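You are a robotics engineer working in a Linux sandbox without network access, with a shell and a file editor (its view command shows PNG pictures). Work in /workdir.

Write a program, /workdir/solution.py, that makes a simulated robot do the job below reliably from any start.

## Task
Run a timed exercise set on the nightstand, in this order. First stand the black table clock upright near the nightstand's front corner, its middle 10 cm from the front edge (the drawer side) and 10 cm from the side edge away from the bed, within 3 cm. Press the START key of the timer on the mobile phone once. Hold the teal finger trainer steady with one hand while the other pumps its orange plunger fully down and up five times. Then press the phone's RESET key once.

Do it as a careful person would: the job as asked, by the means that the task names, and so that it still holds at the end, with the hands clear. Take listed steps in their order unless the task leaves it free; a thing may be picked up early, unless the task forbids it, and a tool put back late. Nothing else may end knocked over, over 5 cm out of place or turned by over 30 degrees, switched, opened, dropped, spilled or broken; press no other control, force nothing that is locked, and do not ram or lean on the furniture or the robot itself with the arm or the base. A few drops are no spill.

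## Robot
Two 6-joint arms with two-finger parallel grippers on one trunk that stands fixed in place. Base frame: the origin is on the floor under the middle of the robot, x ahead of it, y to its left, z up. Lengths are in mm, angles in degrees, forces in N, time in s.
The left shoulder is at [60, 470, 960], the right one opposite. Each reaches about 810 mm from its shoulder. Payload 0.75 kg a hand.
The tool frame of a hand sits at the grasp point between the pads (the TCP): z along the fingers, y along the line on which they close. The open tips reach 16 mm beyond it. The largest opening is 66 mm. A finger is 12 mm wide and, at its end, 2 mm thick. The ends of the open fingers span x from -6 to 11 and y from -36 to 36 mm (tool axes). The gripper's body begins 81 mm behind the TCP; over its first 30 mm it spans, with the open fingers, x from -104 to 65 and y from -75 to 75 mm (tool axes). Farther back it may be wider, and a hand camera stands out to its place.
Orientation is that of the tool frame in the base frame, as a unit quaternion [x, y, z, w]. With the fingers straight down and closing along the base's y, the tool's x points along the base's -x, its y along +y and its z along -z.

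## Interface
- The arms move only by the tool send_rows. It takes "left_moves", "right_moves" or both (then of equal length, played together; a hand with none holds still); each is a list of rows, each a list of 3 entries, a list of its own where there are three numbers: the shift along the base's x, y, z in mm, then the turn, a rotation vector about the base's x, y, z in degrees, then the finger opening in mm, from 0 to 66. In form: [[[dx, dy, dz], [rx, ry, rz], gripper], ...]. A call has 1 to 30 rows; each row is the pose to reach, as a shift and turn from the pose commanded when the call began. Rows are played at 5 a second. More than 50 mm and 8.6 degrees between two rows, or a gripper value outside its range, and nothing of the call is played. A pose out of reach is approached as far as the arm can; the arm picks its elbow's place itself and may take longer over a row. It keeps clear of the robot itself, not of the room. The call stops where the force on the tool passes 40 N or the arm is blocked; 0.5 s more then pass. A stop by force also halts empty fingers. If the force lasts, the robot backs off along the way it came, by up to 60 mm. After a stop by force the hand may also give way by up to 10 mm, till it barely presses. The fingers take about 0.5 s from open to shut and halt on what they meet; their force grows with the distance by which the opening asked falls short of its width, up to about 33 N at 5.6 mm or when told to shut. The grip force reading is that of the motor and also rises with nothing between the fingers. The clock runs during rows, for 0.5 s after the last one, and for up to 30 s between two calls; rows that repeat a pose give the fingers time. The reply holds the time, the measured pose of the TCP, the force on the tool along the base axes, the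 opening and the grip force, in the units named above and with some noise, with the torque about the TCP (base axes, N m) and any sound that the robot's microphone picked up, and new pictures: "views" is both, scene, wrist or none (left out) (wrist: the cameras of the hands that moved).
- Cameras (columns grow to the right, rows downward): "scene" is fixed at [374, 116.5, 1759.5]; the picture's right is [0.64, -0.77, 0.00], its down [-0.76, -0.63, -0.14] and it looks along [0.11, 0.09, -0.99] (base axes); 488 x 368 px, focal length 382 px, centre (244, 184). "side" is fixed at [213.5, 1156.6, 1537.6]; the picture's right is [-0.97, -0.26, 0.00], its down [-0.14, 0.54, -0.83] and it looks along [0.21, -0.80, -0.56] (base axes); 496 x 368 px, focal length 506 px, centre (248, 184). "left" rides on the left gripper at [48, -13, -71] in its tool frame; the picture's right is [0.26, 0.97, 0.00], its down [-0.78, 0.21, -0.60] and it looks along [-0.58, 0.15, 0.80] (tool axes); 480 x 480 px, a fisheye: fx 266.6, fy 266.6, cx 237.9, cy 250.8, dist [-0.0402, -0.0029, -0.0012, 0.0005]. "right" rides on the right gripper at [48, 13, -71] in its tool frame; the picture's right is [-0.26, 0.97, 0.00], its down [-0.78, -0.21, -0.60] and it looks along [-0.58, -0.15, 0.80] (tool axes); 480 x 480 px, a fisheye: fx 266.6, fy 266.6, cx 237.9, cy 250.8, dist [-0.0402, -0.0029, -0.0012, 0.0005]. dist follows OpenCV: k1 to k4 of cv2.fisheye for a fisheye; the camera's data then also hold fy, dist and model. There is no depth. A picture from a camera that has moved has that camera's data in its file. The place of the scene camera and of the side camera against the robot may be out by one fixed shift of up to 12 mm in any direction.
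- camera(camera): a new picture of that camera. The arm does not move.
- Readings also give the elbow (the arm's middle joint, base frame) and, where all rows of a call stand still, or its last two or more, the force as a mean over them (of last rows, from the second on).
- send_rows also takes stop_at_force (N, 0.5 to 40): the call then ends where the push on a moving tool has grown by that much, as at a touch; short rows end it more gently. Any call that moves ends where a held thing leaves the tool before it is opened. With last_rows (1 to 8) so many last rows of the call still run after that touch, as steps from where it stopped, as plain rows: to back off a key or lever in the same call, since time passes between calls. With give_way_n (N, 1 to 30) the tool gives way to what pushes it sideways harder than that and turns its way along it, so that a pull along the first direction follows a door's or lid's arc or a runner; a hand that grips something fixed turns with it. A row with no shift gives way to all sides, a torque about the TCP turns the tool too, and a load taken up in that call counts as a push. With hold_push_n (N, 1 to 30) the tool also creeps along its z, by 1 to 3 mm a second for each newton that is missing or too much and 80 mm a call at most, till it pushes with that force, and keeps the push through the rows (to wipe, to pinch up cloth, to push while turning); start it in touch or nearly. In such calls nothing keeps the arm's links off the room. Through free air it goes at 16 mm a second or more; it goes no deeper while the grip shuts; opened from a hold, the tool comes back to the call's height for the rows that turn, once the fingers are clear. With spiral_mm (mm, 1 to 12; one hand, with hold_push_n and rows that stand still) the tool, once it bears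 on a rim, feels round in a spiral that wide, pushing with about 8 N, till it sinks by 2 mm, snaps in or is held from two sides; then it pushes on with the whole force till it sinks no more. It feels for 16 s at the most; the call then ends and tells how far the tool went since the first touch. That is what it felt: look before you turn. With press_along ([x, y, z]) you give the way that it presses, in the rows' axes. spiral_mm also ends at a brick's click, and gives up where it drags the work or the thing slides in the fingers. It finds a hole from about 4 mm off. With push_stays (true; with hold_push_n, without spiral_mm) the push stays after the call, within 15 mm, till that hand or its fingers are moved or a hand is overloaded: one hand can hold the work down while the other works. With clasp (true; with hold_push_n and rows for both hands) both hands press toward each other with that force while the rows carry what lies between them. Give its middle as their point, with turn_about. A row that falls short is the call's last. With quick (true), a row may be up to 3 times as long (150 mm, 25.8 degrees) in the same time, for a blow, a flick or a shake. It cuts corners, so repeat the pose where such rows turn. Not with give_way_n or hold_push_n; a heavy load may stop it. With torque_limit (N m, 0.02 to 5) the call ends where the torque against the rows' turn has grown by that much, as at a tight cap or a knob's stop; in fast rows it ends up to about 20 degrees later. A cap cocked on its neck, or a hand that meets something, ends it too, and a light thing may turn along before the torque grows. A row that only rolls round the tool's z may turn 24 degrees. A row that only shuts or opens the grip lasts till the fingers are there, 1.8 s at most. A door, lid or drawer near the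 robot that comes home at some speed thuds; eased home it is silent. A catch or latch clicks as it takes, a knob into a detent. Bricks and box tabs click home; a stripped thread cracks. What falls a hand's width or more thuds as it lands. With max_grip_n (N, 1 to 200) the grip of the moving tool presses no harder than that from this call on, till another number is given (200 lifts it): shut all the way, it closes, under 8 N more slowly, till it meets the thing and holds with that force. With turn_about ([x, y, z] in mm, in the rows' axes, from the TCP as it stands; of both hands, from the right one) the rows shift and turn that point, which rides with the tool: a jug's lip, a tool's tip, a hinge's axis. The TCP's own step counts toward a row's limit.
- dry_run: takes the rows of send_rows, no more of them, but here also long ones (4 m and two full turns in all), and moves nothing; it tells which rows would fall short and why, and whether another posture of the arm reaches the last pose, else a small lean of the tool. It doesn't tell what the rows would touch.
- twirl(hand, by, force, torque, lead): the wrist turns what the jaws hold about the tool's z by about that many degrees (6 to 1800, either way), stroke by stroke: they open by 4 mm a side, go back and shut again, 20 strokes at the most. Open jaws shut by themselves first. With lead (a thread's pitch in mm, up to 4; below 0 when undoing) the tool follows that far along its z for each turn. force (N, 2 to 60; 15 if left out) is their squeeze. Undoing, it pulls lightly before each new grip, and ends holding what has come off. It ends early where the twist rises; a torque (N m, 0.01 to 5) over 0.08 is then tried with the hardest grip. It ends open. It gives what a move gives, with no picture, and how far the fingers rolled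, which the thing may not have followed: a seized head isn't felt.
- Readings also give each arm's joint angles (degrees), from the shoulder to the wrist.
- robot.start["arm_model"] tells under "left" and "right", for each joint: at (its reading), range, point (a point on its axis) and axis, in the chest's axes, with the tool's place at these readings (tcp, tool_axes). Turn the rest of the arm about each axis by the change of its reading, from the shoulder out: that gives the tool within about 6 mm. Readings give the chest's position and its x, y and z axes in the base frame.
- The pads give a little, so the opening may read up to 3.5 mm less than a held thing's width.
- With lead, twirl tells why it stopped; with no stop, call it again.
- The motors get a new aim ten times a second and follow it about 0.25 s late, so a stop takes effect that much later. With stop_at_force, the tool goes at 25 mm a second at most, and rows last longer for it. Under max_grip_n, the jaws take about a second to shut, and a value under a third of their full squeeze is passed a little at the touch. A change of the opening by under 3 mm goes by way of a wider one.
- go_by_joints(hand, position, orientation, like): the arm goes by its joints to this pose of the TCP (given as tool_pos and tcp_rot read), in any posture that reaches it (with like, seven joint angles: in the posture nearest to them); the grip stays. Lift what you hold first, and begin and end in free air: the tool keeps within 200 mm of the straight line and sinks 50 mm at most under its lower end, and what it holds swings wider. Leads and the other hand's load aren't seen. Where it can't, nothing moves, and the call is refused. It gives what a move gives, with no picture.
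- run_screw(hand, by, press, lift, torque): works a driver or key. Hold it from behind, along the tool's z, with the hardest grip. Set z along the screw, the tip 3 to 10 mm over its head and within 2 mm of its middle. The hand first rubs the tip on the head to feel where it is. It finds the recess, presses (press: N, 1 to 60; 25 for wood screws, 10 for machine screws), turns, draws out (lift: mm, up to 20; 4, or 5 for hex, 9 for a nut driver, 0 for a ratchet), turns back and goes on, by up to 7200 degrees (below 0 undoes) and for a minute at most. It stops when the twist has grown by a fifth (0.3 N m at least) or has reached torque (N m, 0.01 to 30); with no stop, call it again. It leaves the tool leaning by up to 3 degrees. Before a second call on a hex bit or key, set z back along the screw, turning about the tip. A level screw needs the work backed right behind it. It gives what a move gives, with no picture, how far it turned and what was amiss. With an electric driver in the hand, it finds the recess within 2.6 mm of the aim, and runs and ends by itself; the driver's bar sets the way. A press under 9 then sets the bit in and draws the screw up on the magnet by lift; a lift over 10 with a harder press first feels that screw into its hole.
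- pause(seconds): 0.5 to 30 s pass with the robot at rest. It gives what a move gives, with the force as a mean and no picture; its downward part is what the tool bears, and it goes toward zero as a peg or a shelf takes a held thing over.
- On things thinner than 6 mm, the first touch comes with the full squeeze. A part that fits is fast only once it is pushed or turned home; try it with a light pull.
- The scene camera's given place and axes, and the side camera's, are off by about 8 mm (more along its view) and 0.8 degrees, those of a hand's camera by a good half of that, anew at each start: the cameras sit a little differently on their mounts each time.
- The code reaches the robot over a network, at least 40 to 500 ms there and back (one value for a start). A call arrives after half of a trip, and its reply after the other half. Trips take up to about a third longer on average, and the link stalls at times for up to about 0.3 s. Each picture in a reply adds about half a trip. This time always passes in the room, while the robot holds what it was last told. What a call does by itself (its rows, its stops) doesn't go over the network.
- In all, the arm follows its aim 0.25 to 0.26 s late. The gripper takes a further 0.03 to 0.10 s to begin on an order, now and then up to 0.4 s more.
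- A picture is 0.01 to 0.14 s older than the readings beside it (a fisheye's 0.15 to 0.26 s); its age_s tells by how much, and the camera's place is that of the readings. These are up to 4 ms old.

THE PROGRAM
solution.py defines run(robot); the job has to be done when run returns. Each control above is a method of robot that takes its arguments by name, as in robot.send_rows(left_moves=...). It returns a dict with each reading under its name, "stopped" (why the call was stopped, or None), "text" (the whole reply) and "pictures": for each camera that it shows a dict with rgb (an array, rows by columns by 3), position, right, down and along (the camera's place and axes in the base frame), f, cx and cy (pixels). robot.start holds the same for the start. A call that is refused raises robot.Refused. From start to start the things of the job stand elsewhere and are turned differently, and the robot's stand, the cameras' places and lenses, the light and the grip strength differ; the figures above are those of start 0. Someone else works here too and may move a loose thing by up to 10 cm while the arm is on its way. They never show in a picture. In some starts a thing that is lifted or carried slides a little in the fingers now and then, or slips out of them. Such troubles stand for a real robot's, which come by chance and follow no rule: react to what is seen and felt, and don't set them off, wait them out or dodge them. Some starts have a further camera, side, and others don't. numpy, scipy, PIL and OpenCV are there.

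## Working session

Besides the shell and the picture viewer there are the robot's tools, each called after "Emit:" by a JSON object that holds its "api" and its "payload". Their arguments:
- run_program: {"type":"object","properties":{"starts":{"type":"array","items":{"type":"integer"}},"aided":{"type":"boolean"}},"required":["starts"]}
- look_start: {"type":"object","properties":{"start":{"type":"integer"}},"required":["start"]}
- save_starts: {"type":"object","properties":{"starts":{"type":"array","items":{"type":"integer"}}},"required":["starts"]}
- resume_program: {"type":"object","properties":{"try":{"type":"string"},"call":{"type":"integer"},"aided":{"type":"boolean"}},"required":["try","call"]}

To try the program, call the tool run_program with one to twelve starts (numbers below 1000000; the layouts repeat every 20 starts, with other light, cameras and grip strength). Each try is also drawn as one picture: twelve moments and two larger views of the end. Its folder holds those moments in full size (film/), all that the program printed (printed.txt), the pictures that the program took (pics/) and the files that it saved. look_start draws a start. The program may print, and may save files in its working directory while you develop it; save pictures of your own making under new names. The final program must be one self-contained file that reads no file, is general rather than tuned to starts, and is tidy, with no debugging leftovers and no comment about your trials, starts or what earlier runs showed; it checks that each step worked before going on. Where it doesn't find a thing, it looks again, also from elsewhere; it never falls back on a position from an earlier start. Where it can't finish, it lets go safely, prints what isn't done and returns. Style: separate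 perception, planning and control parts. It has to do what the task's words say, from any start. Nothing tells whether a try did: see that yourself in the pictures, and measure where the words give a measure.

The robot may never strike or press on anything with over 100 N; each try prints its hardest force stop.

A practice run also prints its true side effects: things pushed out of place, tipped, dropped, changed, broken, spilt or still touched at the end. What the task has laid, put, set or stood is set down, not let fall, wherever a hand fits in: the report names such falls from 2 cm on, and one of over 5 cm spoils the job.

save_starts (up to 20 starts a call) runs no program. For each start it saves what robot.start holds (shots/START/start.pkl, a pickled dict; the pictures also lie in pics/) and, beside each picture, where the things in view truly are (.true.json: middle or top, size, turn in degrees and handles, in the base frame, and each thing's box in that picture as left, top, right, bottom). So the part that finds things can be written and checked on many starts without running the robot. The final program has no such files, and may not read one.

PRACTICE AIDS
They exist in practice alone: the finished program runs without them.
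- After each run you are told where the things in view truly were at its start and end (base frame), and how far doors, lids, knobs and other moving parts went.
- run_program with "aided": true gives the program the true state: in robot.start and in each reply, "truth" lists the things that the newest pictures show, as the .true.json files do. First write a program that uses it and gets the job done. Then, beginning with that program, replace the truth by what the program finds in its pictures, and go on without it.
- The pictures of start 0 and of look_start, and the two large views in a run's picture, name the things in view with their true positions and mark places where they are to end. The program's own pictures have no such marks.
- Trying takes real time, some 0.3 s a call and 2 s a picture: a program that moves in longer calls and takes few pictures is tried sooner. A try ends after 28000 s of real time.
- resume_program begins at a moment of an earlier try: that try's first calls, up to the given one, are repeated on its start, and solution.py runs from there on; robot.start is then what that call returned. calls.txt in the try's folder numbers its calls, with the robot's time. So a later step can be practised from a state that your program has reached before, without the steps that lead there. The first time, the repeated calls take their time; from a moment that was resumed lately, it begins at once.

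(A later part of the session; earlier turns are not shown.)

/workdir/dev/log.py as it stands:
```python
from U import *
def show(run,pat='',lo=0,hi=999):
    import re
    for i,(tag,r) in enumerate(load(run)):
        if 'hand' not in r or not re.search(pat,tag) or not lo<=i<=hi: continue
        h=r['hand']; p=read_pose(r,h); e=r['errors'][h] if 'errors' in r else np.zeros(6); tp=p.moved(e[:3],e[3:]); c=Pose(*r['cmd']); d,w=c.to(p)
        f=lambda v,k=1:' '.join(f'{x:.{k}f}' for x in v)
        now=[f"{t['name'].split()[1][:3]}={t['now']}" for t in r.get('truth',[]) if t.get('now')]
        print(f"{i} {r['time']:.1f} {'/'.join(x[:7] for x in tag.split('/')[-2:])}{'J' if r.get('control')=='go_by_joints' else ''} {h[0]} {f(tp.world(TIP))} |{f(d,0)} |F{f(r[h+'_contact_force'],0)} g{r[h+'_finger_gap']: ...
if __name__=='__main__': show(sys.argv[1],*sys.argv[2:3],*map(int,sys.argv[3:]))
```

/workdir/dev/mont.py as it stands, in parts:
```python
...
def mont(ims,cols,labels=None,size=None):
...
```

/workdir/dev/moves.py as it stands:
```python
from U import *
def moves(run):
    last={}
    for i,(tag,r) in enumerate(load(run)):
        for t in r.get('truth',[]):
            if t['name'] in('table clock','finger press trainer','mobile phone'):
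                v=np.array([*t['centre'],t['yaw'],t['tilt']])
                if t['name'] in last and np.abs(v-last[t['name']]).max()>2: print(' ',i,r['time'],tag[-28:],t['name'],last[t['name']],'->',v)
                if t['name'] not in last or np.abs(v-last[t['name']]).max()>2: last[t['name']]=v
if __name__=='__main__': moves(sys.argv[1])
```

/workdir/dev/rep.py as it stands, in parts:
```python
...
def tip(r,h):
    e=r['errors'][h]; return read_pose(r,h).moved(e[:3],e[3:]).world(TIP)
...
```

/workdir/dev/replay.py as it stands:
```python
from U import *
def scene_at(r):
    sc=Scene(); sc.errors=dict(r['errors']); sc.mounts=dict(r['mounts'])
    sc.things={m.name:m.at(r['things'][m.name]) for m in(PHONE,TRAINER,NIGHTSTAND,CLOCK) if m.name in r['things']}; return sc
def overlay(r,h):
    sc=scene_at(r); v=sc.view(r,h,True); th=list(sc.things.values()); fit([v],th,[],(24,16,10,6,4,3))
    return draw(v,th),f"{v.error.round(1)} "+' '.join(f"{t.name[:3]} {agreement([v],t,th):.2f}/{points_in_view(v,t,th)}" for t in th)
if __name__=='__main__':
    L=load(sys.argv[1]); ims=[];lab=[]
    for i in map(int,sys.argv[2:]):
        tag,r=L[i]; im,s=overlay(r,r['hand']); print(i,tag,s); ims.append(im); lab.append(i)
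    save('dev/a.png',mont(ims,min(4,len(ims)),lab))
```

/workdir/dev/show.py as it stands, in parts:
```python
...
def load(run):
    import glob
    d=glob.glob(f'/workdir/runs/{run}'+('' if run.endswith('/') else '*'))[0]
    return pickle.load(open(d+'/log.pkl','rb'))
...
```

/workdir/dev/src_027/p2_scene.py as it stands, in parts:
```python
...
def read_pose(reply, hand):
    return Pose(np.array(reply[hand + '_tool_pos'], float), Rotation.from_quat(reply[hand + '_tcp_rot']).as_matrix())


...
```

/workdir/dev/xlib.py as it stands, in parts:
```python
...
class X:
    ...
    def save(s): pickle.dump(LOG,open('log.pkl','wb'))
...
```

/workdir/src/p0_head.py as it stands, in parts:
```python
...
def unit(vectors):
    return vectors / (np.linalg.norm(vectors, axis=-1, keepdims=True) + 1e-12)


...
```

Emit:
{"api": "run_program", "payload": {"starts": [29,30,31,32,33,34,35,36,37,38,40,43], "aided": true}}

```text
start 29: the program ran to its end; ended at 176 s after 92 calls; force stops 0; side effects: none; picture: runs/029_start29/film.png
truly, at the start (base frame, mm): table clock middle [543.0, -61.0, 802.0], turned -149.0 degrees; nightstand top top [559.0, 262.0, 735.0], turned -135.0 degrees; phone start key middle [600.0, 101.0, 745.0], slid to -0.0 (shut 0.0, open 1.0); finger press trainer middle [473.0, 15.0, 752.0], turned 152.0 degrees; trainer plunger middle [473.0, 15.0, 788.0], slid to -0.0 (shut 0.0, open 15.0); phone reset key middle [620.0, 121.0, 745.0], slid to -0.0 (shut 0.0, open 1.0); mobile phone middle [573.0, 148.0, 740.0], turned -45.0 degrees; bedside lamp switch middle [709.0, 197.0, 782.0], slid to -0.0 (shut 0.0, open 4.0); bedside lamp middle [799.0, 177.0, 1132.0], turned -135.0 degrees
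truly, at the end (base frame, mm): table clock middle [403.0, 139.0, 802.0], turned -139.0 degrees; nightstand top top [559.0, 262.0, 735.0], turned -135.0 degrees; phone start key middle [600.0, 101.0, 745.0], slid to -0.0 (shut 0.0, open 1.0); finger press trainer middle [473.0, 15.0, 752.0], turned 152.0 degrees; trainer plunger middle [473.0, 15.0, 788.0], slid to -0.0 (shut 0.0, open 15.0); phone reset key middle [620.0, 121.0, 745.0], slid to -0.0 (shut 0.0, open 1.0)
truly, parts that move: phone start key slides from 0 (shut) to 1 (open) mm: -0 at the start, -0 to 1 on the way, -0 at the end; trainer plunger slides from 0 (shut) to 15 (open) mm: -0 at the start, -0 to 15 on the way, -0 at the end; phone reset key slides from 0 (shut) to 1 (open) mm: -0 at the start, -0 to 0.9 on the way, -0 at the end; bedside lamp switch slides from 0 (shut) to 4 (open) mm: -0 at the start, -0 to -0 on the way, -0 at the end; top nightstand drawer slides from 0 (shut) to 330 (open) mm: 0 at the start, 0 to 0 on the way, 0 at the end

start 30: the program ran to its end; ended at 175 s after 102 calls; force stops 0; side effects: none; picture: runs/029_start30/film.png
truly, at the start (base frame, mm): table clock middle [556.0, -20.0, 802.0], turned -149.0 degrees; nightstand top top [523.0, 297.0, 735.0], turned -135.0 degrees; phone start key middle [565.0, 137.0, 745.0], slid to -0.0 (shut 0.0, open 1.0); finger press trainer middle [428.0, 62.0, 752.0], turned -42.0 degrees; trainer plunger middle [428.0, 62.0, 788.0], slid to -0.0 (shut 0.0, open 15.0); phone reset key middle [584.0, 157.0, 745.0], slid to -0.0 (shut 0.0, open 1.0); mobile phone middle [537.0, 184.0, 740.0], turned -45.0 degrees; bedside lamp switch middle [673.0, 232.0, 782.0], slid to -0.0 (shut 0.0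, open 4.0); bedside lamp middle [764.0, 212.0, 1132.0], turned -135.0 degrees; top nightstand drawer middle [586.0, 253.0, 600.0], slid to 0.0 (shut 0.0, open 330.0)
truly, at the end (base frame, mm): table clock middle [369.0, 171.0, 802.0], turned -135.0 degrees; nightstand top top [523.0, 297.0, 735.0], turned -135.0 degrees; phone start key middle [564.0, 137.0, 745.0], slid to -0.0 (shut 0.0, open 1.0); finger press trainer middle [428.0, 62.0, 752.0], turned -42.0 degrees; trainer plunger middle [428.0, 62.0, 788.0], slid to -0.0 (shut 0.0, open 15.0); phone reset key middle [584.0, 157.0, 745.0], slid to -0.0 (shut 0.0, open 1.0)
truly, parts that move: phone start key slides from 0 (shut) to 1 (open) mm: -0 at the start, -0 to 1 on the way, -0 at the end; trainer plunger slides from 0 (shut) to 15 (open) mm: -0 at the start, -0 to 15 on the way, -0 at the end; phone reset key slides from 0 (shut) to 1 (open) mm: -0 at the start, -0 to 1 on the way, -0 at the end; bedside lamp switch slides from 0 (shut) to 4 (open) mm: -0 at the start, -0 to -0 on the way, -0 at the end; top nightstand drawer slides from 0 (shut) to 330 (open) mm: 0 at the start, 0 to 0 on the way, 0 at the end

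start 31: the program ran to its end; ended at 191 s after 118 calls; force stops 0; side effects: none; picture: runs/029_start31/film.png
truly, at the start (base frame, mm): table clock middle [513.0, 23.0, 802.0], turned -149.0 degrees; nightstand top top [488.0, 332.0, 735.0], turned -135.0 degrees; phone start key middle [529.0, 172.0, 745.0], slid to -0.0 (shut 0.0, open 1.0); finger press trainer middle [409.0, 82.0, 752.0], turned 132.0 degrees; trainer plunger middle [409.0, 82.0, 788.0], slid to -0.0 (shut 0.0, open 15.0); phone reset key middle [549.0, 192.0, 745.0], slid to -0.0 (shut 0.0, open 1.0); mobile phone middle [502.0, 219.0, 740.0], turned -45.0 degrees; bedside lamp switch middle [638.0, 267.0, 782.0], slid to -0.0 (shut 0.0, open 4.0); bedside lamp middle [728.0, 248.0, 1132.0], turned -135.0 degrees
truly, at the end (base frame, mm): table clock middle [336.0, 215.0, 802.0], turned -131.0 degrees; nightstand top top [488.0, 332.0, 735.0], turned -135.0 degrees; phone start key middle [529.0, 172.0, 745.0], slid to -0.0 (shut 0.0, open 1.0); finger press trainer middle [409.0, 82.0, 752.0], turned 132.0 degrees; trainer plunger middle [409.0, 82.0, 788.0], slid to -0.0 (shut 0.0, open 15.0); phone reset key middle [549.0, 192.0, 745.0], slid to -0.0 (shut 0.0, open 1.0); mobile phone middle [502.0, 219.0, 740.0], turned -45.0 degrees
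truly, parts that move: phone start key slides from 0 (shut) to 1 (open) mm: -0 at the start, -0 to 1 on the way, -0 at the end; trainer plunger slides from 0 (shut) to 15 (open) mm: -0 at the start, -0 to 15 on the way, -0 at the end; phone reset key slides from 0 (shut) to 1 (open) mm: -0 at the start, -0 to 0.9 on the way, -0 at the end; bedside lamp switch slides from 0 (shut) to 4 (open) mm: -0 at the start, -0 to -0 on the way, -0 at the end; top nightstand drawer slides from 0 (shut) to 330 (open) mm: 0 at the start, 0 to 0 on the way, 0 at the end

start 32: the program ran to its end; ended at 182 s after 112 calls; force stops 0; side effects: none; picture: runs/029_start32/film.png
truly, at the start (base frame, mm): table clock middle [511.0, -18.0, 802.0], turned -149.0 degrees; nightstand top top [523.0, 297.0, 735.0], turned -135.0 degrees; phone start key middle [565.0, 137.0, 745.0], slid to -0.0 (shut 0.0, open 1.0); finger press trainer middle [460.0, 78.0, 752.0], turned -135.0 degrees; trainer plunger middle [460.0, 78.0, 788.0], slid to -0.0 (shut 0.0, open 15.0); phone reset key middle [584.0, 157.0, 745.0], slid to -0.0 (shut 0.0, open 1.0); mobile phone middle [537.0, 184.0, 740.0], turned -45.0 degrees; bedside lamp switch middle [673.0, 232.0, 782.0], slid to -0.0 (shut 0.0, open 4.0); bedside lamp middle [764.0, 212.0, 1132.0], turned -135.0 degrees
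truly, at the end (base frame, mm): table clock middle [369.0, 164.0, 802.0], turned -138.0 degrees; nightstand top top [523.0, 297.0, 735.0], turned -135.0 degrees; phone start key middle [564.0, 137.0, 745.0], slid to -0.0 (shut 0.0, open 1.0); finger press trainer middle [460.0, 78.0, 752.0], turned -135.0 degrees; trainer plunger middle [460.0, 78.0, 788.0], slid to -0.0 (shut 0.0, open 15.0); phone reset key middle [584.0, 156.0, 745.0], slid to -0.0 (shut 0.0, open 1.0); mobile phone middle [537.0, 184.0, 740.0], turned -45.0 degrees
truly, parts that move: phone start key slides from 0 (shut) to 1 (open) mm: -0 at the start, -0 to 1 on the way, -0 at the end; trainer plunger slides from 0 (shut) to 15 (open) mm: -0 at the start, -0 to 15 on the way, -0 at the end; phone reset key slides from 0 (shut) to 1 (open) mm: -0 at the start, -0 to 1 on the way, -0 at the end; bedside lamp switch slides from 0 (shut) to 4 (open) mm: -0 at the start, -0 to -0 on the way, -0 at the end; top nightstand drawer slides from 0 (shut) to 330 (open) mm: 0 at the start, 0 to 0 on the way, 0 at the end

start 33: the program ran to its end; ended at 230 s after 124 calls; force stops 0; side effects: finger trainer was pushed out of place; picture: runs/029_start33/film.png
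truly, at the start (base frame, mm): table clock middle [518.0, 22.0, 802.0], turned -149.0 degrees; nightstand top top [488.0, 332.0, 735.0], turned -135.0 degrees; phone start key middle [529.0, 172.0, 745.0], slid to -0.0 (shut 0.0, open 1.0); finger press trainer middle [450.0, 115.0, 752.0], turned 49.0 degrees; trainer plunger middle [450.0, 115.0, 788.0], slid to -0.0 (shut 0.0, open 15.0); phone reset key middle [549.0, 192.0, 745.0], slid to -0.0 (shut 0.0, open 1.0); mobile phone middle [502.0, 219.0, 740.0], turned -45.0 degrees; bedside lamp switch middle [638.0, 267.0, 782.0], slid to -0.0 (shut 0.0, open 4.0); bedside lamp middle [728.0, 247.0, 1132.0], turned -135.0 degrees
truly, at the end (base frame, mm): table clock middle [336.0, 211.0, 802.0], turned -133.0 degrees; nightstand top top [488.0, 332.0, 735.0], turned -135.0 degrees; phone start key middle [529.0, 172.0, 745.0], slid to -0.0 (shut 0.0, open 1.0); finger press trainer middle [409.0, 158.0, 752.0], turned 41.0 degrees; trainer plunger middle [409.0, 158.0, 788.0], slid to -0.0 (shut 0.0, open 15.0); phone reset key middle [549.0, 192.0, 745.0], slid to -0.0 (shut 0.0, open 1.0); mobile phone middle [502.0, 219.0, 740.0], turned -45.0 degrees
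truly, parts that move: phone start key slides from 0 (shut) to 1 (open) mm: -0 at the start, -0 to 0.8 on the way, -0 at the end; trainer plunger slides from 0 (shut) to 15 (open) mm: -0 at the start, -0 to 15 on the way, -0 at the end; phone reset key slides from 0 (shut) to 1 (open) mm: -0 at the start, -0 to 1 on the way, -0 at the end; bedside lamp switch slides from 0 (shut) to 4 (open) mm: -0 at the start, -0 to -0 on the way, -0 at the end; top nightstand drawer slides from 0 (shut) to 330 (open) mm: 0 at the start, 0 to 0 on the way, 0 at the end
Setback: the clock slipped out of the fingers.

start 34: the program ran to its end; ended at 208 s after 118 calls; force stops 0; side effects: none; picture: runs/029_start34/film.png
truly, at the start (base frame, mm): table clock middle [515.0, -60.0, 802.0], turned -149.0 degrees; nightstand top top [523.0, 297.0, 735.0], turned -135.0 degrees; phone start key middle [565.0, 137.0, 745.0], slid to -0.0 (shut 0.0, open 1.0); finger press trainer middle [478.0, 85.0, 752.0], turned -92.0 degrees; trainer plunger middle [478.0, 85.0, 788.0], slid to -0.0 (shut 0.0, open 15.0); phone reset key middle [584.0, 157.0, 745.0], slid to -0.0 (shut 0.0, open 1.0); mobile phone middle [537.0, 184.0, 740.0], turned -45.0 degrees; bedside lamp switch middle [673.0, 232.0, 782.0], slid to -0.0 (shut 0.0, open 4.0); bedside lamp middle [764.0, 212.0, 1132.0], turned -135.0 degrees
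truly, at the end (base frame, mm): table clock middle [365.0, 178.0, 802.0], turned -134.0 degrees; nightstand top top [523.0, 297.0, 735.0], turned -135.0 degrees; phone start key middle [565.0, 137.0, 745.0], slid to -0.0 (shut 0.0, open 1.0); finger press trainer middle [424.0, 63.0, 752.0], turned -92.0 degrees; trainer plunger middle [424.0, 63.0, 788.0], slid to -0.0 (shut 0.0, open 15.0); phone reset key middle [584.0, 156.0, 745.0], slid to -0.0 (shut 0.0, open 1.0); mobile phone middle [537.0, 184.0, 740.0], turned -45.0 degrees
truly, parts that move: phone start key slides from 0 (shut) to 1 (open) mm: -0 at the start, -0 to 1 on the way, -0 at the end; trainer plunger slides from 0 (shut) to 15 (open) mm: -0 at the start, -0 to 15 on the way, -0 at the end; phone reset key slides from 0 (shut) to 1 (open) mm: -0 at the start, -0 to 1 on the way, -0 at the end; bedside lamp switch slides from 0 (shut) to 4 (open) mm: -0 at the start, -0 to -0 on the way, -0 at the end; top nightstand drawer slides from 0 (shut) to 330 (open) mm: 0 at the start, 0 to 0 on the way, 0 at the end
Setback: the phone or a thing beside it is not where it was.

start 35: the program ran to its end; ended at 181 s after 111 calls; force stops 0; side effects: none; picture: runs/029_start35/film.png
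truly, at the start (base frame, mm): table clock middle [556.0, 8.0, 802.0], turned -149.0 degrees; nightstand top top [523.0, 297.0, 735.0], turned -135.0 degrees; phone start key middle [565.0, 137.0, 745.0], slid to -0.0 (shut 0.0, open 1.0); finger press trainer middle [460.0, 50.0, 752.0], turned -34.0 degrees; trainer plunger middle [460.0, 50.0, 788.0], slid to -0.0 (shut 0.0, open 15.0); phone reset key middle [584.0, 157.0, 745.0], slid to -0.0 (shut 0.0, open 1.0); mobile phone middle [537.0, 184.0, 740.0], turned -45.0 degrees; bedside lamp switch middle [673.0, 232.0, 782.0], slid to -0.0 (shut 0.0, open 4.0); bedside lamp middle [764.0, 212.0, 1132.0], turned -135.0 degrees; top nightstand drawer middle [586.0, 253.0, 600.0], slid to 0.0 (shut 0.0, open 330.0)
truly, at the end (base frame, mm): table clock middle [369.0, 175.0, 802.0], turned -126.0 degrees; nightstand top top [523.0, 297.0, 735.0], turned -135.0 degrees; phone start key middle [565.0, 137.0, 745.0], slid to -0.0 (shut 0.0, open 1.0); finger press trainer middle [461.0, 51.0, 752.0], turned -34.0 degrees; trainer plunger middle [461.0, 51.0, 788.0], slid to -0.0 (shut 0.0, open 15.0); phone reset key middle [584.0, 157.0, 745.0], slid to -0.0 (shut 0.0, open 1.0)
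truly, parts that move: phone start key slides from 0 (shut) to 1 (open) mm: -0 at the start, -0 to 1 on the way, -0 at the end; trainer plunger slides from 0 (shut) to 15 (open) mm: -0 at the start, -0 to 15 on the way, -0 at the end; phone reset key slides from 0 (shut) to 1 (open) mm: -0 at the start, -0 to 1 on the way, -0 at the end; bedside lamp switch slides from 0 (shut) to 4 (open) mm: -0 at the start, -0 to -0 on the way, -0 at the end; top nightstand drawer slides from 0 (shut) to 330 (open) mm: 0 at the start, 0 to 0 on the way, 0 at the end

start 36: the program ran to its end; ended at 210 s after 101 calls; force stops 0; side effects: none; picture: runs/029_start36/film.png
truly, at the start (base frame, mm): table clock middle [541.0, -83.0, 802.0], turned -149.0 degrees; nightstand top top [559.0, 262.0, 735.0], turned -135.0 degrees; phone start key middle [600.0, 102.0, 745.0], slid to -0.0 (shut 0.0, open 1.0); finger press trainer middle [475.0, -20.0, 752.0], turned -44.0 degrees; trainer plunger middle [475.0, -20.0, 788.0], slid to -0.0 (shut 0.0, open 15.0); phone reset key middle [620.0, 121.0, 745.0], slid to -0.0 (shut 0.0, open 1.0); mobile phone middle [573.0, 149.0, 740.0], turned -45.0 degrees; bedside lamp switch middle [708.0, 197.0, 782.0], slid to -0.0 (shut 0.0, open 4.0)
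truly, at the end (base frame, mm): table clock middle [403.0, 143.0, 802.0], turned -138.0 degrees; nightstand top top [559.0, 262.0, 735.0], turned -135.0 degrees; phone start key middle [600.0, 101.0, 745.0], slid to -0.0 (shut 0.0, open 1.0); finger press trainer middle [475.0, -20.0, 752.0], turned -44.0 degrees; trainer plunger middle [475.0, -20.0, 788.0], slid to -0.0 (shut 0.0, open 15.0); phone reset key middle [620.0, 121.0, 745.0], slid to -0.0 (shut 0.0, open 1.0)
truly, parts that move: phone start key slides from 0 (shut) to 1 (open) mm: -0 at the start, -0 to 1 on the way, -0 at the end; trainer plunger slides from 0 (shut) to 15 (open) mm: -0 at the start, -0 to 15 on the way, -0 at the end; phone reset key slides from 0 (shut) to 1 (open) mm: -0 at the start, -0 to 1 on the way, -0 at the end; bedside lamp switch slides from 0 (shut) to 4 (open) mm: -0 at the start, -0 to -0 on the way, -0 at the end; top nightstand drawer slides from 0 (shut) to 330 (open) mm: 0 at the start, 0 to 0 on the way, 0 at the end

start 37: the program ran to its end; ended at 171 s after 103 calls; force stops 0; side effects: none; picture: runs/029_start37/film.png
truly, at the start (base frame, mm): table clock middle [515.0, -8.0, 802.0], turned -149.0 degrees; nightstand top top [523.0, 297.0, 735.0], turned -135.0 degrees; phone start key middle [565.0, 137.0, 745.0], slid to -0.0 (shut 0.0, open 1.0); finger press trainer middle [477.0, 100.0, 752.0], turned 133.0 degrees; trainer plunger middle [477.0, 100.0, 788.0], slid to -0.0 (shut 0.0, open 15.0); phone reset key middle [584.0, 157.0, 745.0], slid to -0.0 (shut 0.0, open 1.0); mobile phone middle [537.0, 184.0, 740.0], turned -45.0 degrees; bedside lamp switch middle [673.0, 232.0, 782.0], slid to -0.0 (shut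 0.0, open 4.0); bedside lamp middle [764.0, 212.0, 1132.0], turned -135.0 degrees; top nightstand drawer middle [586.0, 253.0, 600.0], slid to 0.0 (shut 0.0, open 330.0)
truly, at the end (base frame, mm): table clock middle [366.0, 173.0, 802.0], turned -136.0 degrees; nightstand top top [523.0, 297.0, 735.0], turned -135.0 degrees; phone start key middle [564.0, 137.0, 745.0], slid to -0.0 (shut 0.0, open 1.0); finger press trainer middle [477.0, 100.0, 752.0], turned 133.0 degrees; trainer plunger middle [477.0, 100.0, 788.0], slid to -0.0 (shut 0.0, open 15.0); phone reset key middle [584.0, 157.0, 745.0], slid to -0.0 (shut 0.0, open 1.0); mobile phone middle [537.0, 184.0, 740.0], turned -45.0 degrees
truly, parts that move: phone start key slides from 0 (shut) to 1 (open) mm: -0 at the start, -0 to 1 on the way, -0 at the end; trainer plunger slides from 0 (shut) to 15 (open) mm: -0 at the start, -0 to 15 on the way, -0 at the end; phone reset key slides from 0 (shut) to 1 (open) mm: -0 at the start, -0 to 1 on the way, -0 at the end; bedside lamp switch slides from 0 (shut) to 4 (open) mm: -0 at the start, -0 to -0 on the way, -0 at the end; top nightstand drawer slides from 0 (shut) to 330 (open) mm: 0 at the start, 0 to 0 on the way, 0 at the end

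start 38: the program ran to its end; ended at 191 s after 101 calls; force stops 0; side effects: none; picture: runs/029_start38/film.png
truly, at the start (base frame, mm): table clock middle [554.0, -87.0, 802.0], turned -149.0 degrees; nightstand top top [559.0, 262.0, 735.0], turned -135.0 degrees; finger press trainer middle [515.0, 56.0, 752.0], turned -39.0 degrees; trainer plunger middle [515.0, 56.0, 788.0], slid to -0.0 (shut 0.0, open 15.0); phone reset key middle [620.0, 121.0, 745.0], slid to -0.0 (shut 0.0, open 1.0); mobile phone middle [573.0, 148.0, 740.0], turned -45.0 degrees; bedside lamp switch middle [709.0, 197.0, 782.0], slid to -0.0 (shut 0.0, open 4.0)
truly, at the end (base frame, mm): table clock middle [406.0, 134.0, 802.0], turned -142.0 degrees; nightstand top top [559.0, 262.0, 735.0], turned -135.0 degrees; finger press trainer middle [516.0, 57.0, 752.0], turned -39.0 degrees; trainer plunger middle [516.0, 57.0, 788.0], slid to -0.0 (shut 0.0, open 15.0)
truly, parts that move: trainer plunger slides from 0 (shut) to 15 (open) mm: -0 at the start, -0 to 15 on the way, -0 at the end; phone reset key slides from 0 (shut) to 1 (open) mm: -0 at the start, -0 to 1 on the way, -0 at the end; bedside lamp switch slides from 0 (shut) to 4 (open) mm: -0 at the start, -0 to -0 on the way, -0 at the end; phone start key slides from 0 (shut) to 1 (open) mm: -0 at the start, -0 to 1 on the way, -0 at the end; top nightstand drawer slides from 0 (shut) to 330 (open) mm: 0 at the start, 0 to 0 on the way, 0 at the end

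start 40: the program ran to its end; ended at 176 s after 100 calls; force stops 0; side effects: none; picture: runs/029_start40/film.png
truly, at the start (base frame, mm): table clock middle [538.0, -73.0, 802.0], turned -149.0 degrees; nightstand top top [559.0, 262.0, 735.0], turned -135.0 degrees; phone start key middle [600.0, 101.0, 745.0], slid to -0.0 (shut 0.0, open 1.0); finger press trainer middle [503.0, 47.0, 752.0], turned -123.0 degrees; trainer plunger middle [503.0, 47.0, 788.0], slid to -0.0 (shut 0.0, open 15.0); phone reset key middle [620.0, 121.0, 745.0], slid to -0.0 (shut 0.0, open 1.0); mobile phone middle [573.0, 148.0, 740.0], turned -45.0 degrees; bedside lamp switch middle [709.0, 197.0, 782.0], slid to -0.0 (shut 0.0, open 4.0); bedside lamp middle [799.0, 177.0, 1132.0], turned -135.0 degrees
truly, at the end (base frame, mm): table clock middle [408.0, 139.0, 802.0], turned -140.0 degrees; nightstand top top [559.0, 262.0, 735.0], turned -135.0 degrees; phone start key middle [600.0, 102.0, 745.0], slid to -0.0 (shut 0.0, open 1.0); finger press trainer middle [503.0, 47.0, 752.0], turned -123.0 degrees; trainer plunger middle [503.0, 47.0, 788.0], slid to -0.0 (shut 0.0, open 15.0); phone reset key middle [620.0, 121.0, 745.0], slid to -0.0 (shut 0.0, open 1.0)
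truly, parts that move: phone start key slides from 0 (shut) to 1 (open) mm: -0 at the start, -0 to 1 on the way, -0 at the end; trainer plunger slides from 0 (shut) to 15 (open) mm: -0 at the start, -0 to 15 on the way, -0 at the end; phone reset key slides from 0 (shut) to 1 (open) mm: -0 at the start, -0 to 1 on the way, -0 at the end; bedside lamp switch slides from 0 (shut) to 4 (open) mm: -0 at the start, -0 to -0 on the way, -0 at the end; top nightstand drawer slides from 0 (shut) to 330 (open) mm: 0 at the start, 0 to 0 on the way, 0 at the end

start 43: the program ran to its end; ended at 168 s after 101 calls; force stops 0; side effects: none; picture: runs/029_start43/film.png
truly, at the start (base frame, mm): table clock middle [560.0, -72.0, 802.0], turned -149.0 degrees; nightstand top top [523.0, 226.0, 735.0], turned -135.0 degrees; phone start key middle [565.0, 66.0, 745.0], slid to -0.0 (shut 0.0, open 1.0); finger press trainer middle [463.0, 1.0, 752.0], turned 120.0 degrees; trainer plunger middle [463.0, 1.0, 788.0], slid to -0.0 (shut 0.0, open 15.0); phone reset key middle [584.0, 86.0, 745.0], slid to -0.0 (shut 0.0, open 1.0); mobile phone middle [537.0, 113.0, 740.0], turned -45.0 degrees
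truly, at the end (base frame, mm): table clock middle [376.0, 95.0, 802.0], turned -139.0 degrees; nightstand top top [523.0, 226.0, 735.0], turned -135.0 degrees; phone start key middle [565.0, 66.0, 745.0], slid to -0.0 (shut 0.0, open 1.0); finger press trainer middle [463.0, 1.0, 752.0], turned 120.0 degrees; trainer plunger middle [463.0, 1.0, 788.0], slid to -0.0 (shut 0.0, open 15.0); phone reset key middle [585.0, 86.0, 745.0], slid to -0.0 (shut 0.0, open 1.0); mobile phone middle [537.0, 113.0, 740.0], turned -45.0 degrees
truly, parts that move: phone start key slides from 0 (shut) to 1 (open) mm: -0 at the start, -0 to 1 on the way, -0 at the end; trainer plunger slides from 0 (shut) to 15 (open) mm: -0 at the start, -0 to 15 on the way, -0 at the end; phone reset key slides from 0 (shut) to 1 (open) mm: -0 at the start, -0 to 1 on the way, -0 at the end; bedside lamp switch slides from 0 (shut) to 4 (open) mm: -0 at the start, -0 to -0 on the way, -0 at the end; top nightstand drawer slides from 0 (shut) to 330 (open) mm: 0 at the start, 0 to 0 on the way, 0 at the end
```

```bash
cd /workdir && python dev/rep.py 029 | cut -c1-150; python dev/moves.py 029_start33/; python dev/moves.py 029_start34/ | grep -v 'table clock'; python dev/log.py 029_start33/ '' 19 24 | cut -c1-140;  python dev/log.py 029_start34/ '' 36 45 | cut -c1-140
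```

```text
029_start29/ maxF 29@exerc 
  START clicks 1+0 park -0.1 at[-3.4  0.4 -0.5] 4s nudges 0 sunk 0.4 key 0.6->1.0 bar False 
  RESET clicks 1+0 park -0.1 at[-4.   2.1 -0.1] 0s nudges 0 sunk 0.1 key 0.9->0.7 bar True 
  pump 12.5 15 15 -0 15 -0 15 -0 15 -0 15 -0 bottom 783.5 holdFz 12..15 z 770 done 38s
029_start30/ maxF 28@exerc 
  START clicks 1+0 park 0.3 at[-2.6  0.3 -0.2] 8s nudges 1 sunk 0.6 key 0.8->1.0 bar False 
  RESET clicks 1+0 park 2.9 at[-2.3 -1.  -0.3] 11s nudges 0 sunk 0.3 key 0.8->1.0 bar True 
  pump 15 15 -0 15 -0 15 -0 15 -0 15 -0 bottom 784.5 holdFz 11..13 z 769 done 32s
029_start31/ maxF 30@exerc 
  START clicks 1+0 park 3.7 at[-4.4  0.3 -0. ] 19s nudges 0 sunk 0.3 key 0.7->1.0 bar False 
  RESET clicks 1+0 park 4.1 at[-4.4  0.7 -0.2] 23s nudges 0 sunk 0.1 key 0.6->0.9 bar True 
  pump 15 15 -0 15 -0 15 -0 15 -0 15 -0 bottom 783.6 holdFz 11..14 z 769 done 31s
029_start32/ maxF 31@exerc 
  START clicks 1+0 park 3.4 at[-1.7 -0.3 -0.9] 20s nudges 0 sunk 0.3 key 0.7->1.0 bar False 
  RESET clicks 1+0 park 0.4 at[-3.2 -1.4 -0.8] 12s nudges 1 sunk 0.3 key 0.8->1.0 bar True 
  pump 15 15 -0 14.6 15 15 -0 15 -0 15 -0 15 -0 bottom 783.0 holdFz 12..14 z 769 done 33s
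029_start33/ maxF 34@exerc 
  START clicks 1+0 park 2.8 at[-3.3  1.2 -0.1] 27s nudges 0 sunk 0.3 key 0.6->0.8 bar False 
  RESET clicks 1+0 park 0.3 at[-2.1  0.6 -0.1] 8s nudges 0 sunk 0.6 key 0.7->1.0 bar True 
  pump 15 15 -0 15 -0 15 -0 15 -0 15 -0 bottom 785.1 holdFz 11..15 z 769 done 34s 
  ! 20 e_clock/carry_clock/lift/swing stopped in row 7 (right hand): the held thing left the tool; the commanded pose  None 
029_start34/ maxF 32@exerc 
  START clicks 1+0 park 1.4 at[-2.5  0.7 -0.8] 9s nudges 0 sunk 0.3 key 0.7->1.0 bar False 
  RESET clicks 1+0 park -0.0 at[-0.7  1.1 -0. ] 6s nudges 1 sunk 0.7 key 0.7->1.0 bar True 
  pump 15 15 -0 15 -0 15 -0 15 -0 15 -0 bottom 784.4 holdFz 13..16 z 769 done 43s
029_start35/ maxF 27@sink 
  START clicks 1+0 park 1.1 at[-3.9  0.6 -0.3] 11s nudges 0 sunk 0.4 key 0.7->1.0 bar False 
  RESET clicks 1+0 park 2.0 at[-3.   1.  -0.5] 20s nudges 0 sunk 0.3 key 0.7->1.0 bar True 
  pump 14.6 15 -0 15 -0 15 -0 15 -0 15 -0 bottom 783.7 holdFz 14..17 z 770 done 32s
029_start36/ maxF 29@exerc 
  START clicks 1+0 park 0.5 at[-1.7 -0.8 -1.4] 13s nudges 0 sunk 0.2 key 0.6->1.0 bar False 
  RESET clicks 1+0 park -0.3 at[-3.4  2.1 -0.6] 12s nudges 1 sunk 0.5 key 0.6->1.0 bar True 
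  pump 11.4 13.4 15 15 -0 15 -0 15 -0 15 -0 15 -0 bottom 783.2 holdFz 15..16 z 770 done 43s
029_start37/ maxF 32@exerc 
  START clicks 1+0 park 2.5 at[-2.1  0.4 -0. ] 16s nudges 0 sunk 0.4 key 0.7->1.0 bar None 
  RESET clicks 1+0 park 3.5 at[-1.5  1.9  0. ] 12s nudges 0 sunk 0.4 key 0.7->1.0 bar True 
  pump 12.9 15 15 -0 15 -0 15 -0 15 -0 15 -0 bottom 784.7 holdFz 12..14 z 768 done 32s
029_start38/ maxF 28@exerc 
  START clicks 1+0 park 3.2 at[-3.4 -1.7 -1.3] 14s nudges 0 sunk 0.3 key 0.8->1.0 bar False 
  RESET clicks 1+0 park 3.0 at[-1.6 -2.2 -0.5] 12s nudges 0 sunk 0.2 key 0.8->1.0 bar True 
  pump 12.8 15 15 -0 15 -0 15 -0 15 -0 15 -0 bottom 784.4 holdFz 13..16 z 770 done 38s
029_start40/ maxF 28@exerc 
  START clicks 1+0 park 1.0 at[-1.7  0.6 -0. ] 7s nudges 0 sunk 0.6 key 0.7->1.0 bar False 
  RESET clicks 1+0 park 1.9 at[-2.1 -0.6 -0.3] 9s nudges 0 sunk 0.3 key 0.7->1.0 bar True 
  pump 13.7 15 15 -0 15 -0 15 -0 15 -0 15 -0 bottom 784.6 holdFz 10..12 z 769 done 35s
029_start43/ maxF 31@exerc 
  START clicks 1+0 park 0.5 at[-2.3  0.  -0.5] 12s nudges 0 sunk 0.4 key 0.7->1.0 bar False 
  RESET clicks 1+0 park 2.4 at[-2.6 -0.1  0. ] 11s nudges 0 sunk 0.4 key 0.7->1.0 bar True 
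  pump 13.6 15 15 -0 15 -0 15 -0 15 -0 15 -0 bottom 785.0 holdFz 16..18 z 770 done 32s
  20 40.8 clock/carry_clock/lift/swing table clock [ 518.   22.  802. -149.    0.] -> [ 524.   34.  802. -149.    0.]
  35 68.8 clock/carry_clock/lift/swing table clock [ 524.   34.  802. -149.    0.] -> [ 530.   43.  834. -151.    2.]
  36 70.0 clock/carry_clock/lift/swing table clock [ 530.   43.  834. -151.    2.] -> [ 530.   45.  846. -151.    3.]
  37 73.3 clock/move_clock/carry_clock table clock [ 530.   45.  846. -151.    3.] -> [ 339.  221.  882. -134.    7.]
  37 73.3 clock/move_clock/carry_clock finger press trainer [450. 115. 752.  49.   0.] -> [409. 158. 752.  41.   0.]
  38 75.9 clock/move_clock/carry_clock table clock [ 339.  221.  882. -134.    7.] -> [ 336.  211.  803. -134.    0.]
  43 81.4 press_key/hover finger press trainer [478.  85. 752. -92.   0.] -> [424.  63. 752. -93.   0.]
19 38.2 move_cl/grasp_c r 528.0 28.5 816.5 |-3 -3 -9 |F-10 -10 7 g48    P
20 40.8 lift/swing r 535.4 37.3 904.4 |-3 -4 -40 |F-1 -2 0 g0  stopped in row 7 (right hand): the held thing left the tool; the commanded po
21 42.9 move_cl/release r 535.4 36.8 904.1 |0 -0 -0 |F-1 -1 -0 g65    P
22 43.9 look_ar/travelJ l 288.0 370.6 1042.1 |-1 2 -7 |F-3 -1 -8 g66    
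23 45.2 look_ar/travel l 288.0 370.2 1042.6 |-1 2 -7 |F-1 -0 -6 g66    
24 47.8 look_ar/travelJ r 338.0 -83.5 1042.4 |3 4 -17 |F10 13 2 g65    
36 68.5 hover/travel r 469.1 -52.4 935.0 |-1 0 -4 |F-2 -0 4 g0    P
37 71.0 prepare/hover r 509.9 54.9 828.2 |-3 -3 -10 |F-12 -12 7 g0    P
38 72.4 prepare/hover r 516.3 70.5 817.6 |-3 -4 -10 |F-12 -13 7 g0    P
39 73.8 aim/steer r 518.8 72.0 815.4 |-1 -4 -11 |F-12 -12 8 g0    P
40 76.4 hover/travelJ l 527.9 190.1 941.5 |-4 4 -9 |F-15 10 -2 g66    
41 77.8 hover/travel l 528.0 188.5 941.6 |-4 2 -9 |F-13 6 -1 g0    P
42 79.8 press_k/hover l 558.7 151.9 830.5 |-4 4 -8 |F-17 10 3 g0    P
43 81.4 press_k/hover l 570.1 138.4 778.1 |-2 4 -8 |F-20 12 4 g0    P
44 83.7 travel/withdra l 542.6 172.3 927.4 |-3 -1 -24 |F17 -10 -1 g0    
45 85.8 look_ar/travelJ l 292.7 369.8 1046.8 |3 0 -3 |F9 -4 5 g0    
```

```bash
cd /workdir && python dev/log.py 029_start33/ '' 29 43 | cut -c1-140; python - <<'E'
import sys; sys.path.insert(0,'dev')
from replay import *
L=load('029_start33/')
ims=[];lab=[]
for i in (19,20,34,35,36,37,38,40):
    t,r=L[i]
    if 'right' in r['pictures']: ims.append(cv2.resize(gam(r['pictures']['right']['rgb']),(360,360))); lab.append(i)
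    print(i,[(x['centre'],x['yaw'],x.get('tilt')) for x in r.get('truth',[]) if 'clock' in x['name']],r['right_finger_gap'],r['right_gripper_force'],r['things']['clock'])
save('dev/a.png',mont(ims,4,lab))
E
```

```text
30 58.4 grasp_c/travelJ r 415.7 -26.9 911.8 |0 -0 -3 |F2 2 5 g65    
31 59.5 grasp_c/travel r 415.3 -27.3 911.6 |-0 -0 -3 |F1 -0 6 g65    P
32 61.5 move_cl/grasp_c r 466.1 1.4 851.8 |-3 -3 -8 |F-9 -12 5 g65    P
33 64.0 move_cl/grasp_c r 534.6 40.6 817.3 |-2 -3 -10 |F-11 -14 6 g65    
34 66.1 move_cl/grasp_c r 534.6 41.7 817.5 |-2 -2 -10 |F-11 -9 7 g48    P
35 68.8 lift/swing r 541.2 48.9 893.7 |-2 -4 -52 |F1 0 -12 g48    P
36 70.0 lift/swing r 541.1 50.7 905.4 |-2 -3 -53 |F1 0 -12 g48    P
37 73.3 move_cl/carry_c r 348.6 229.1 940.3 |1 -3 -21 |F-6 -22 3 g48    P
38 75.9 move_cl/carry_c r 346.9 225.3 860.2 |0 -2 -8 |F-5 -14 8 g48    P
39 79.1 release/bear r 347.2 226.2 859.3 |3 8 44 |F-1 -7 22 g48    
40 80.8 move_cl/release r 344.2 214.8 807.6 |0 -2 -7 |F1 1 3 g66    P
41 81.8 look_ar/travelJ l 287.5 369.1 1046.2 |-2 1 -3 |F-4 3 -2 g66    
42 83.1 look_ar/travel l 287.6 369.1 1046.3 |-2 1 -3 |F-4 3 -1 g66    
43 85.0 travel/withdra r 286.3 154.1 894.7 |1 -2 -30 |F4 17 -7 g66    
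19 [([519.0, 22.0, 803.0], -149.0, 0)] 47.7 32.9 [518.49  23.17  31.1 ]
20 [([524.0, 34.0, 802.0], -149.0, 0)] 0.0 25.2 [518.49  23.17  31.1 ]
34 [([524.0, 34.0, 802.0], -149.0, 0)] 47.5 33.0 [523.93  35.34  31.  ]
35 [([530.0, 43.0, 834.0], -151.0, 2)] 47.8 33.7 [523.93  35.34  31.  ]
36 [([530.0, 45.0, 846.0], -151.0, 3)] 47.8 33.7 [523.93  35.34  31.  ]
37 [([339.0, 221.0, 882.0], -134.0, 7)] 47.8 32.9 [523.93  35.34  31.  ]
38 [([336.0, 211.0, 803.0], -134.0, 0)] 47.8 32.9 [523.93  35.34  31.  ]
40 [([336.0, 211.0, 802.0], -133.0, 0)] 65.7 0.1 [523.93  35.34  31.  ]
```

View /workdir/dev/a.png

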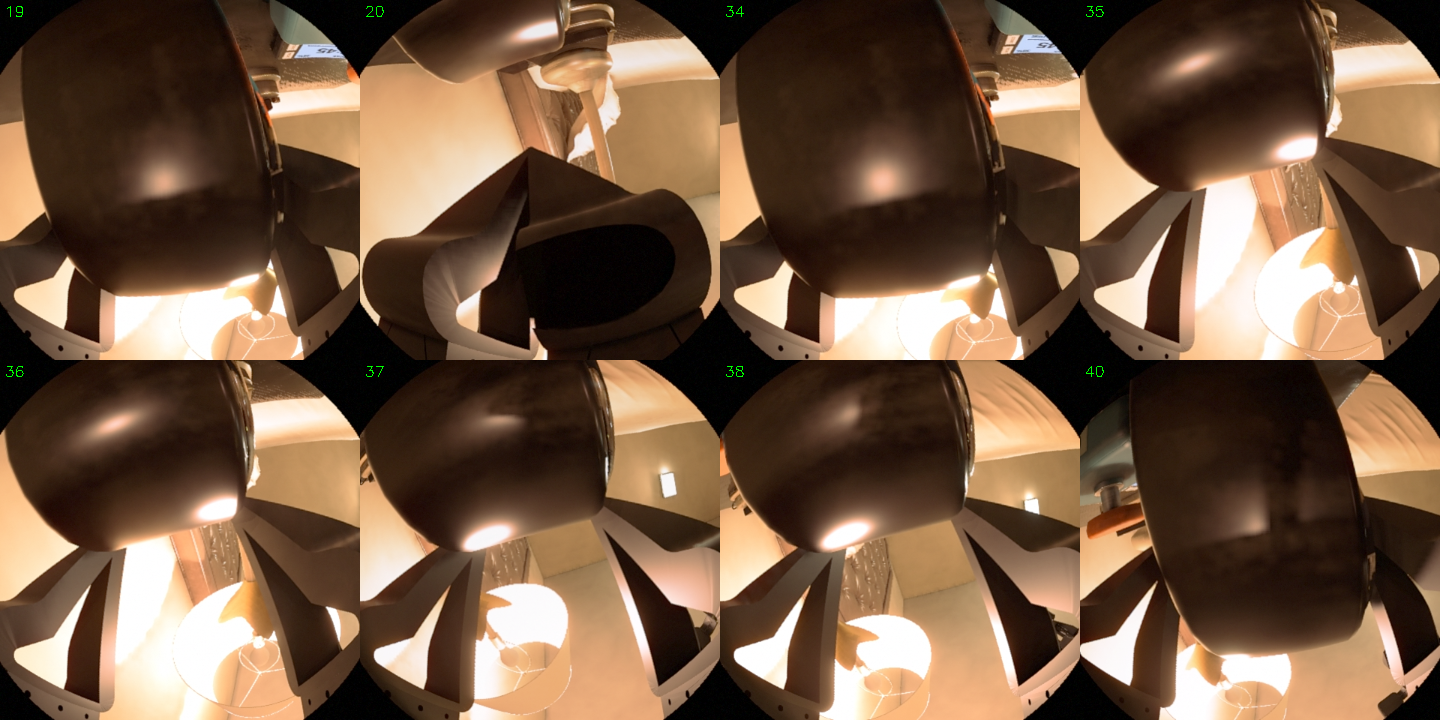

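```bash
cd /workdir && cat > dev/tpark.py <<'E'
from replay import *
from rep import tip,now
for a in sys.argv[1:]:
  for d in sorted(glob.glob('runs/'+a+'*')):
    L=load(d[5:]+'/'); s=''
    for i,(t,r) in enumerate(L):
        def st(r):
            p=read_pose(r,'left'); o=unit((p.position-(60,470,960))*(1,1,0))
            return f"{tip(r,'left')[2]-746.5:.1f}/{p.position[2]-r['cmd'][0][2]:.1f}/{np.array(r['left_contact_force'])@o:.0f}"
        if t.endswith('creep'):
            if not L[i-1][0].endswith('creep'): s+=f"\n{d[-2:]} {st(L[i-1][1])}"
            s+=' > '+st(r)
        elif 'creep' in t and L[i-1][0].endswith('creep'): s+=' w '+st(r)
    print(s,end='')
E
python dev/tpark.py 028 029
```

```text
12 29.5/-10.3/-23 > 15.8/-4.5/6 > 0.0/-6.5/-10 w -0.3/-6.8/-9
12 27.4/-12.3/11 > 11.7/-6.6/-12 > 3.0/-5.6/7 w 2.2/-6.4/5
15 32.9/-7.0/-19 > 11.8/-3.5/1 > 0.9/-4.6/-6 w 0.6/-4.9/-6
15 31.1/-8.5/-20 > 13.8/-4.6/3 > 0.8/-5.9/-13 w 0.7/-6.0/-12
21 30.0/-9.6/-20 > 14.3/-4.6/4 > -0.5/-7.2/-12 w -0.7/-7.4/-9
21 30.9/-9.2/-20 > 12.5/-6.2/-6 > 3.8/-4.5/5 > 1.6/-4.9/4 w 0.7/-5.8/2
22 25.9/-13.3/10 > 11.3/-7.5/-16 > 4.7/-4.9/5 > 0.3/-6.6/-4 w 0.0/-6.9/-4
22 28.5/-11.2/9 > 14.2/-4.9/0 > 1.4/-5.5/-9 w 1.1/-5.8/-8
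23 25.9/-14.9/11 > 7.6/-10.0/-20 > 6.3/-5.7/-2 > 2.6/-5.1/-1 w 2.1/-5.6/-2
23 30.2/-10.1/-23 > 14.6/-5.5/5 > 0.2/-7.3/-15 w 0.1/-7.4/-13
24 31.1/-9.0/-12 > 14.3/-4.3/4 > 1.0/-5.4/-1 w 0.3/-6.1/0
24 30.5/-9.3/-21 > 14.8/-4.0/4 > 0.3/-5.7/-6 w 0.0/-6.0/-5
25 30.2/-9.9/-24 > 13.6/-5.2/4 > -0.1/-7.2/-17 w -0.4/-7.5/-12
25 29.3/-10.2/-24 > 14.9/-4.4/3 > 0.3/-6.0/-3 w -0.2/-6.5/-2
26 32.1/-7.4/-19 > 14.1/-3.8/-6 > 2.1/-3.7/1 w 1.5/-4.3/4
26 29.3/-9.5/9 > 13.3/-4.6/-6 > 2.8/-3.8/-4 w 2.4/-4.2/-4
27 29.4/-10.4/7 > 10.6/-7.2/-9 > 3.4/-5.8/-11 > 1.0/-6.9/6 w 0.5/-7.4/3
27 30.6/-8.8/-20 > 14.3/-4.8/4 > 0.1/-6.7/-12 w -0.2/-7.0/-10
28 27.1/-13.0/9 > 9.5/-6.5/-13 > 4.4/-4.2/-6 > 2.4/-3.8/3 w 1.6/-4.6/2
28 32.4/-7.6/-19 > 13.8/-3.8/-4 > 1.1/-4.7/-4 w 0.4/-5.4/-4
29 27.8/-11.5/-23 > 16.8/-5.5/5 > -0.1/-8.7/-13 w -0.3/-8.9/-8
29 27.2/-11.9/-23 > 15.8/-5.6/7 > -0.1/-8.7/-20 w -0.2/-8.8/-14
30 28.7/-10.2/-22 > 17.8/-4.0/5 > 0.3/-6.8/-19 w 0.3/-6.8/-15
30 28.0/-10.9/11 > 12.2/-6.3/-9 > 5.4/-4.0/2 > 2.9/-4.2/6 w 2.2/-4.9/4
31 29.2/-10.0/8 > 12.4/-5.4/-10 > 4.7/-3.6/-5 > 3.7/-2.9/4 w 3.2/-3.5/2
31 29.2/-10.4/8 > 11.1/-6.1/-12 > 5.5/-3.6/2 > 4.1/-2.6/2 w 3.2/-3.5/-1
32 30.8/-9.2/-23 > 15.3/-4.5/-6 > 4.1/-3.4/5 > 3.4/-3.0/4 w 2.3/-4.1/4
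32 28.5/-11.7/12 > 10.3/-8.8/-23 > 6.6/-5.2/7 > 0.4/-7.8/-20 w 0.5/-7.7/-16
33 27.9/-11.1/8 > 13.2/-4.1/-0 > 2.8/-4.3/-8 w 2.5/-4.6/-5
33 28.7/-10.7/8 > 12.2/-6.0/-12 > 6.0/-3.0/3 > 0.3/-5.7/-13 w 0.2/-5.8/-10
34 26.7/-12.9/13 > 9.9/-9.2/-21 > 8.7/-3.5/6 > 1.4/-5.2/2 w 0.6/-6.0/1
34 30.7/-9.3/-24 > 15.2/-3.7/7 > -0.0/-6.8/-19 w 0.1/-6.7/-16
35 28.5/-11.4/7 > 10.6/-7.3/-19 > 7.5/-2.8/3 > 1.1/-4.8/-8 w 0.7/-5.2/-8
35 27.7/-11.5/8 > 14.6/-5.1/-6 > 2.0/-6.1/-13 w 1.8/-6.3/-11
36 27.9/-11.6/-23 > 16.1/-5.2/4 > 0.5/-7.7/-8 w -0.0/-8.2/-5
36 29.3/-10.5/-21 > 15.6/-5.2/6 > -0.3/-8.4/-22 w -0.2/-8.3/-18
37 29.0/-10.8/-24 > 17.4/-4.8/6 > 2.5/-5.4/-6 w 2.1/-5.8/-6
37 30.5/-9.6/-25 > 14.0/-6.2/-5 > 3.5/-5.7/5 w 2.7/-6.5/4
38 31.4/-9.8/-22 > 13.1/-5.4/4 > 3.2/-5.2/5 w 2.0/-6.4/4
38 29.4/-10.6/-23 > 13.5/-6.3/5 > 3.0/-6.3/5 w 2.0/-7.3/1
40 33.5/-7.3/-21 > 12.6/-5.0/2 > 1.0/-6.9/-8 w 0.7/-7.2/-5
40 28.3/-11.3/8 > 10.2/-7.5/-15 > 6.8/-3.7/3 > 1.9/-4.8/-2 w 1.0/-5.7/-2
43 29.9/-10.2/-20 > 14.9/-4.7/5 > 0.5/-7.2/-16 w 0.5/-7.2/-14
43 29.4/-10.5/-19 > 14.6/-5.0/3 > 2.4/-5.5/-3 w 1.7/-6.2/-3
```

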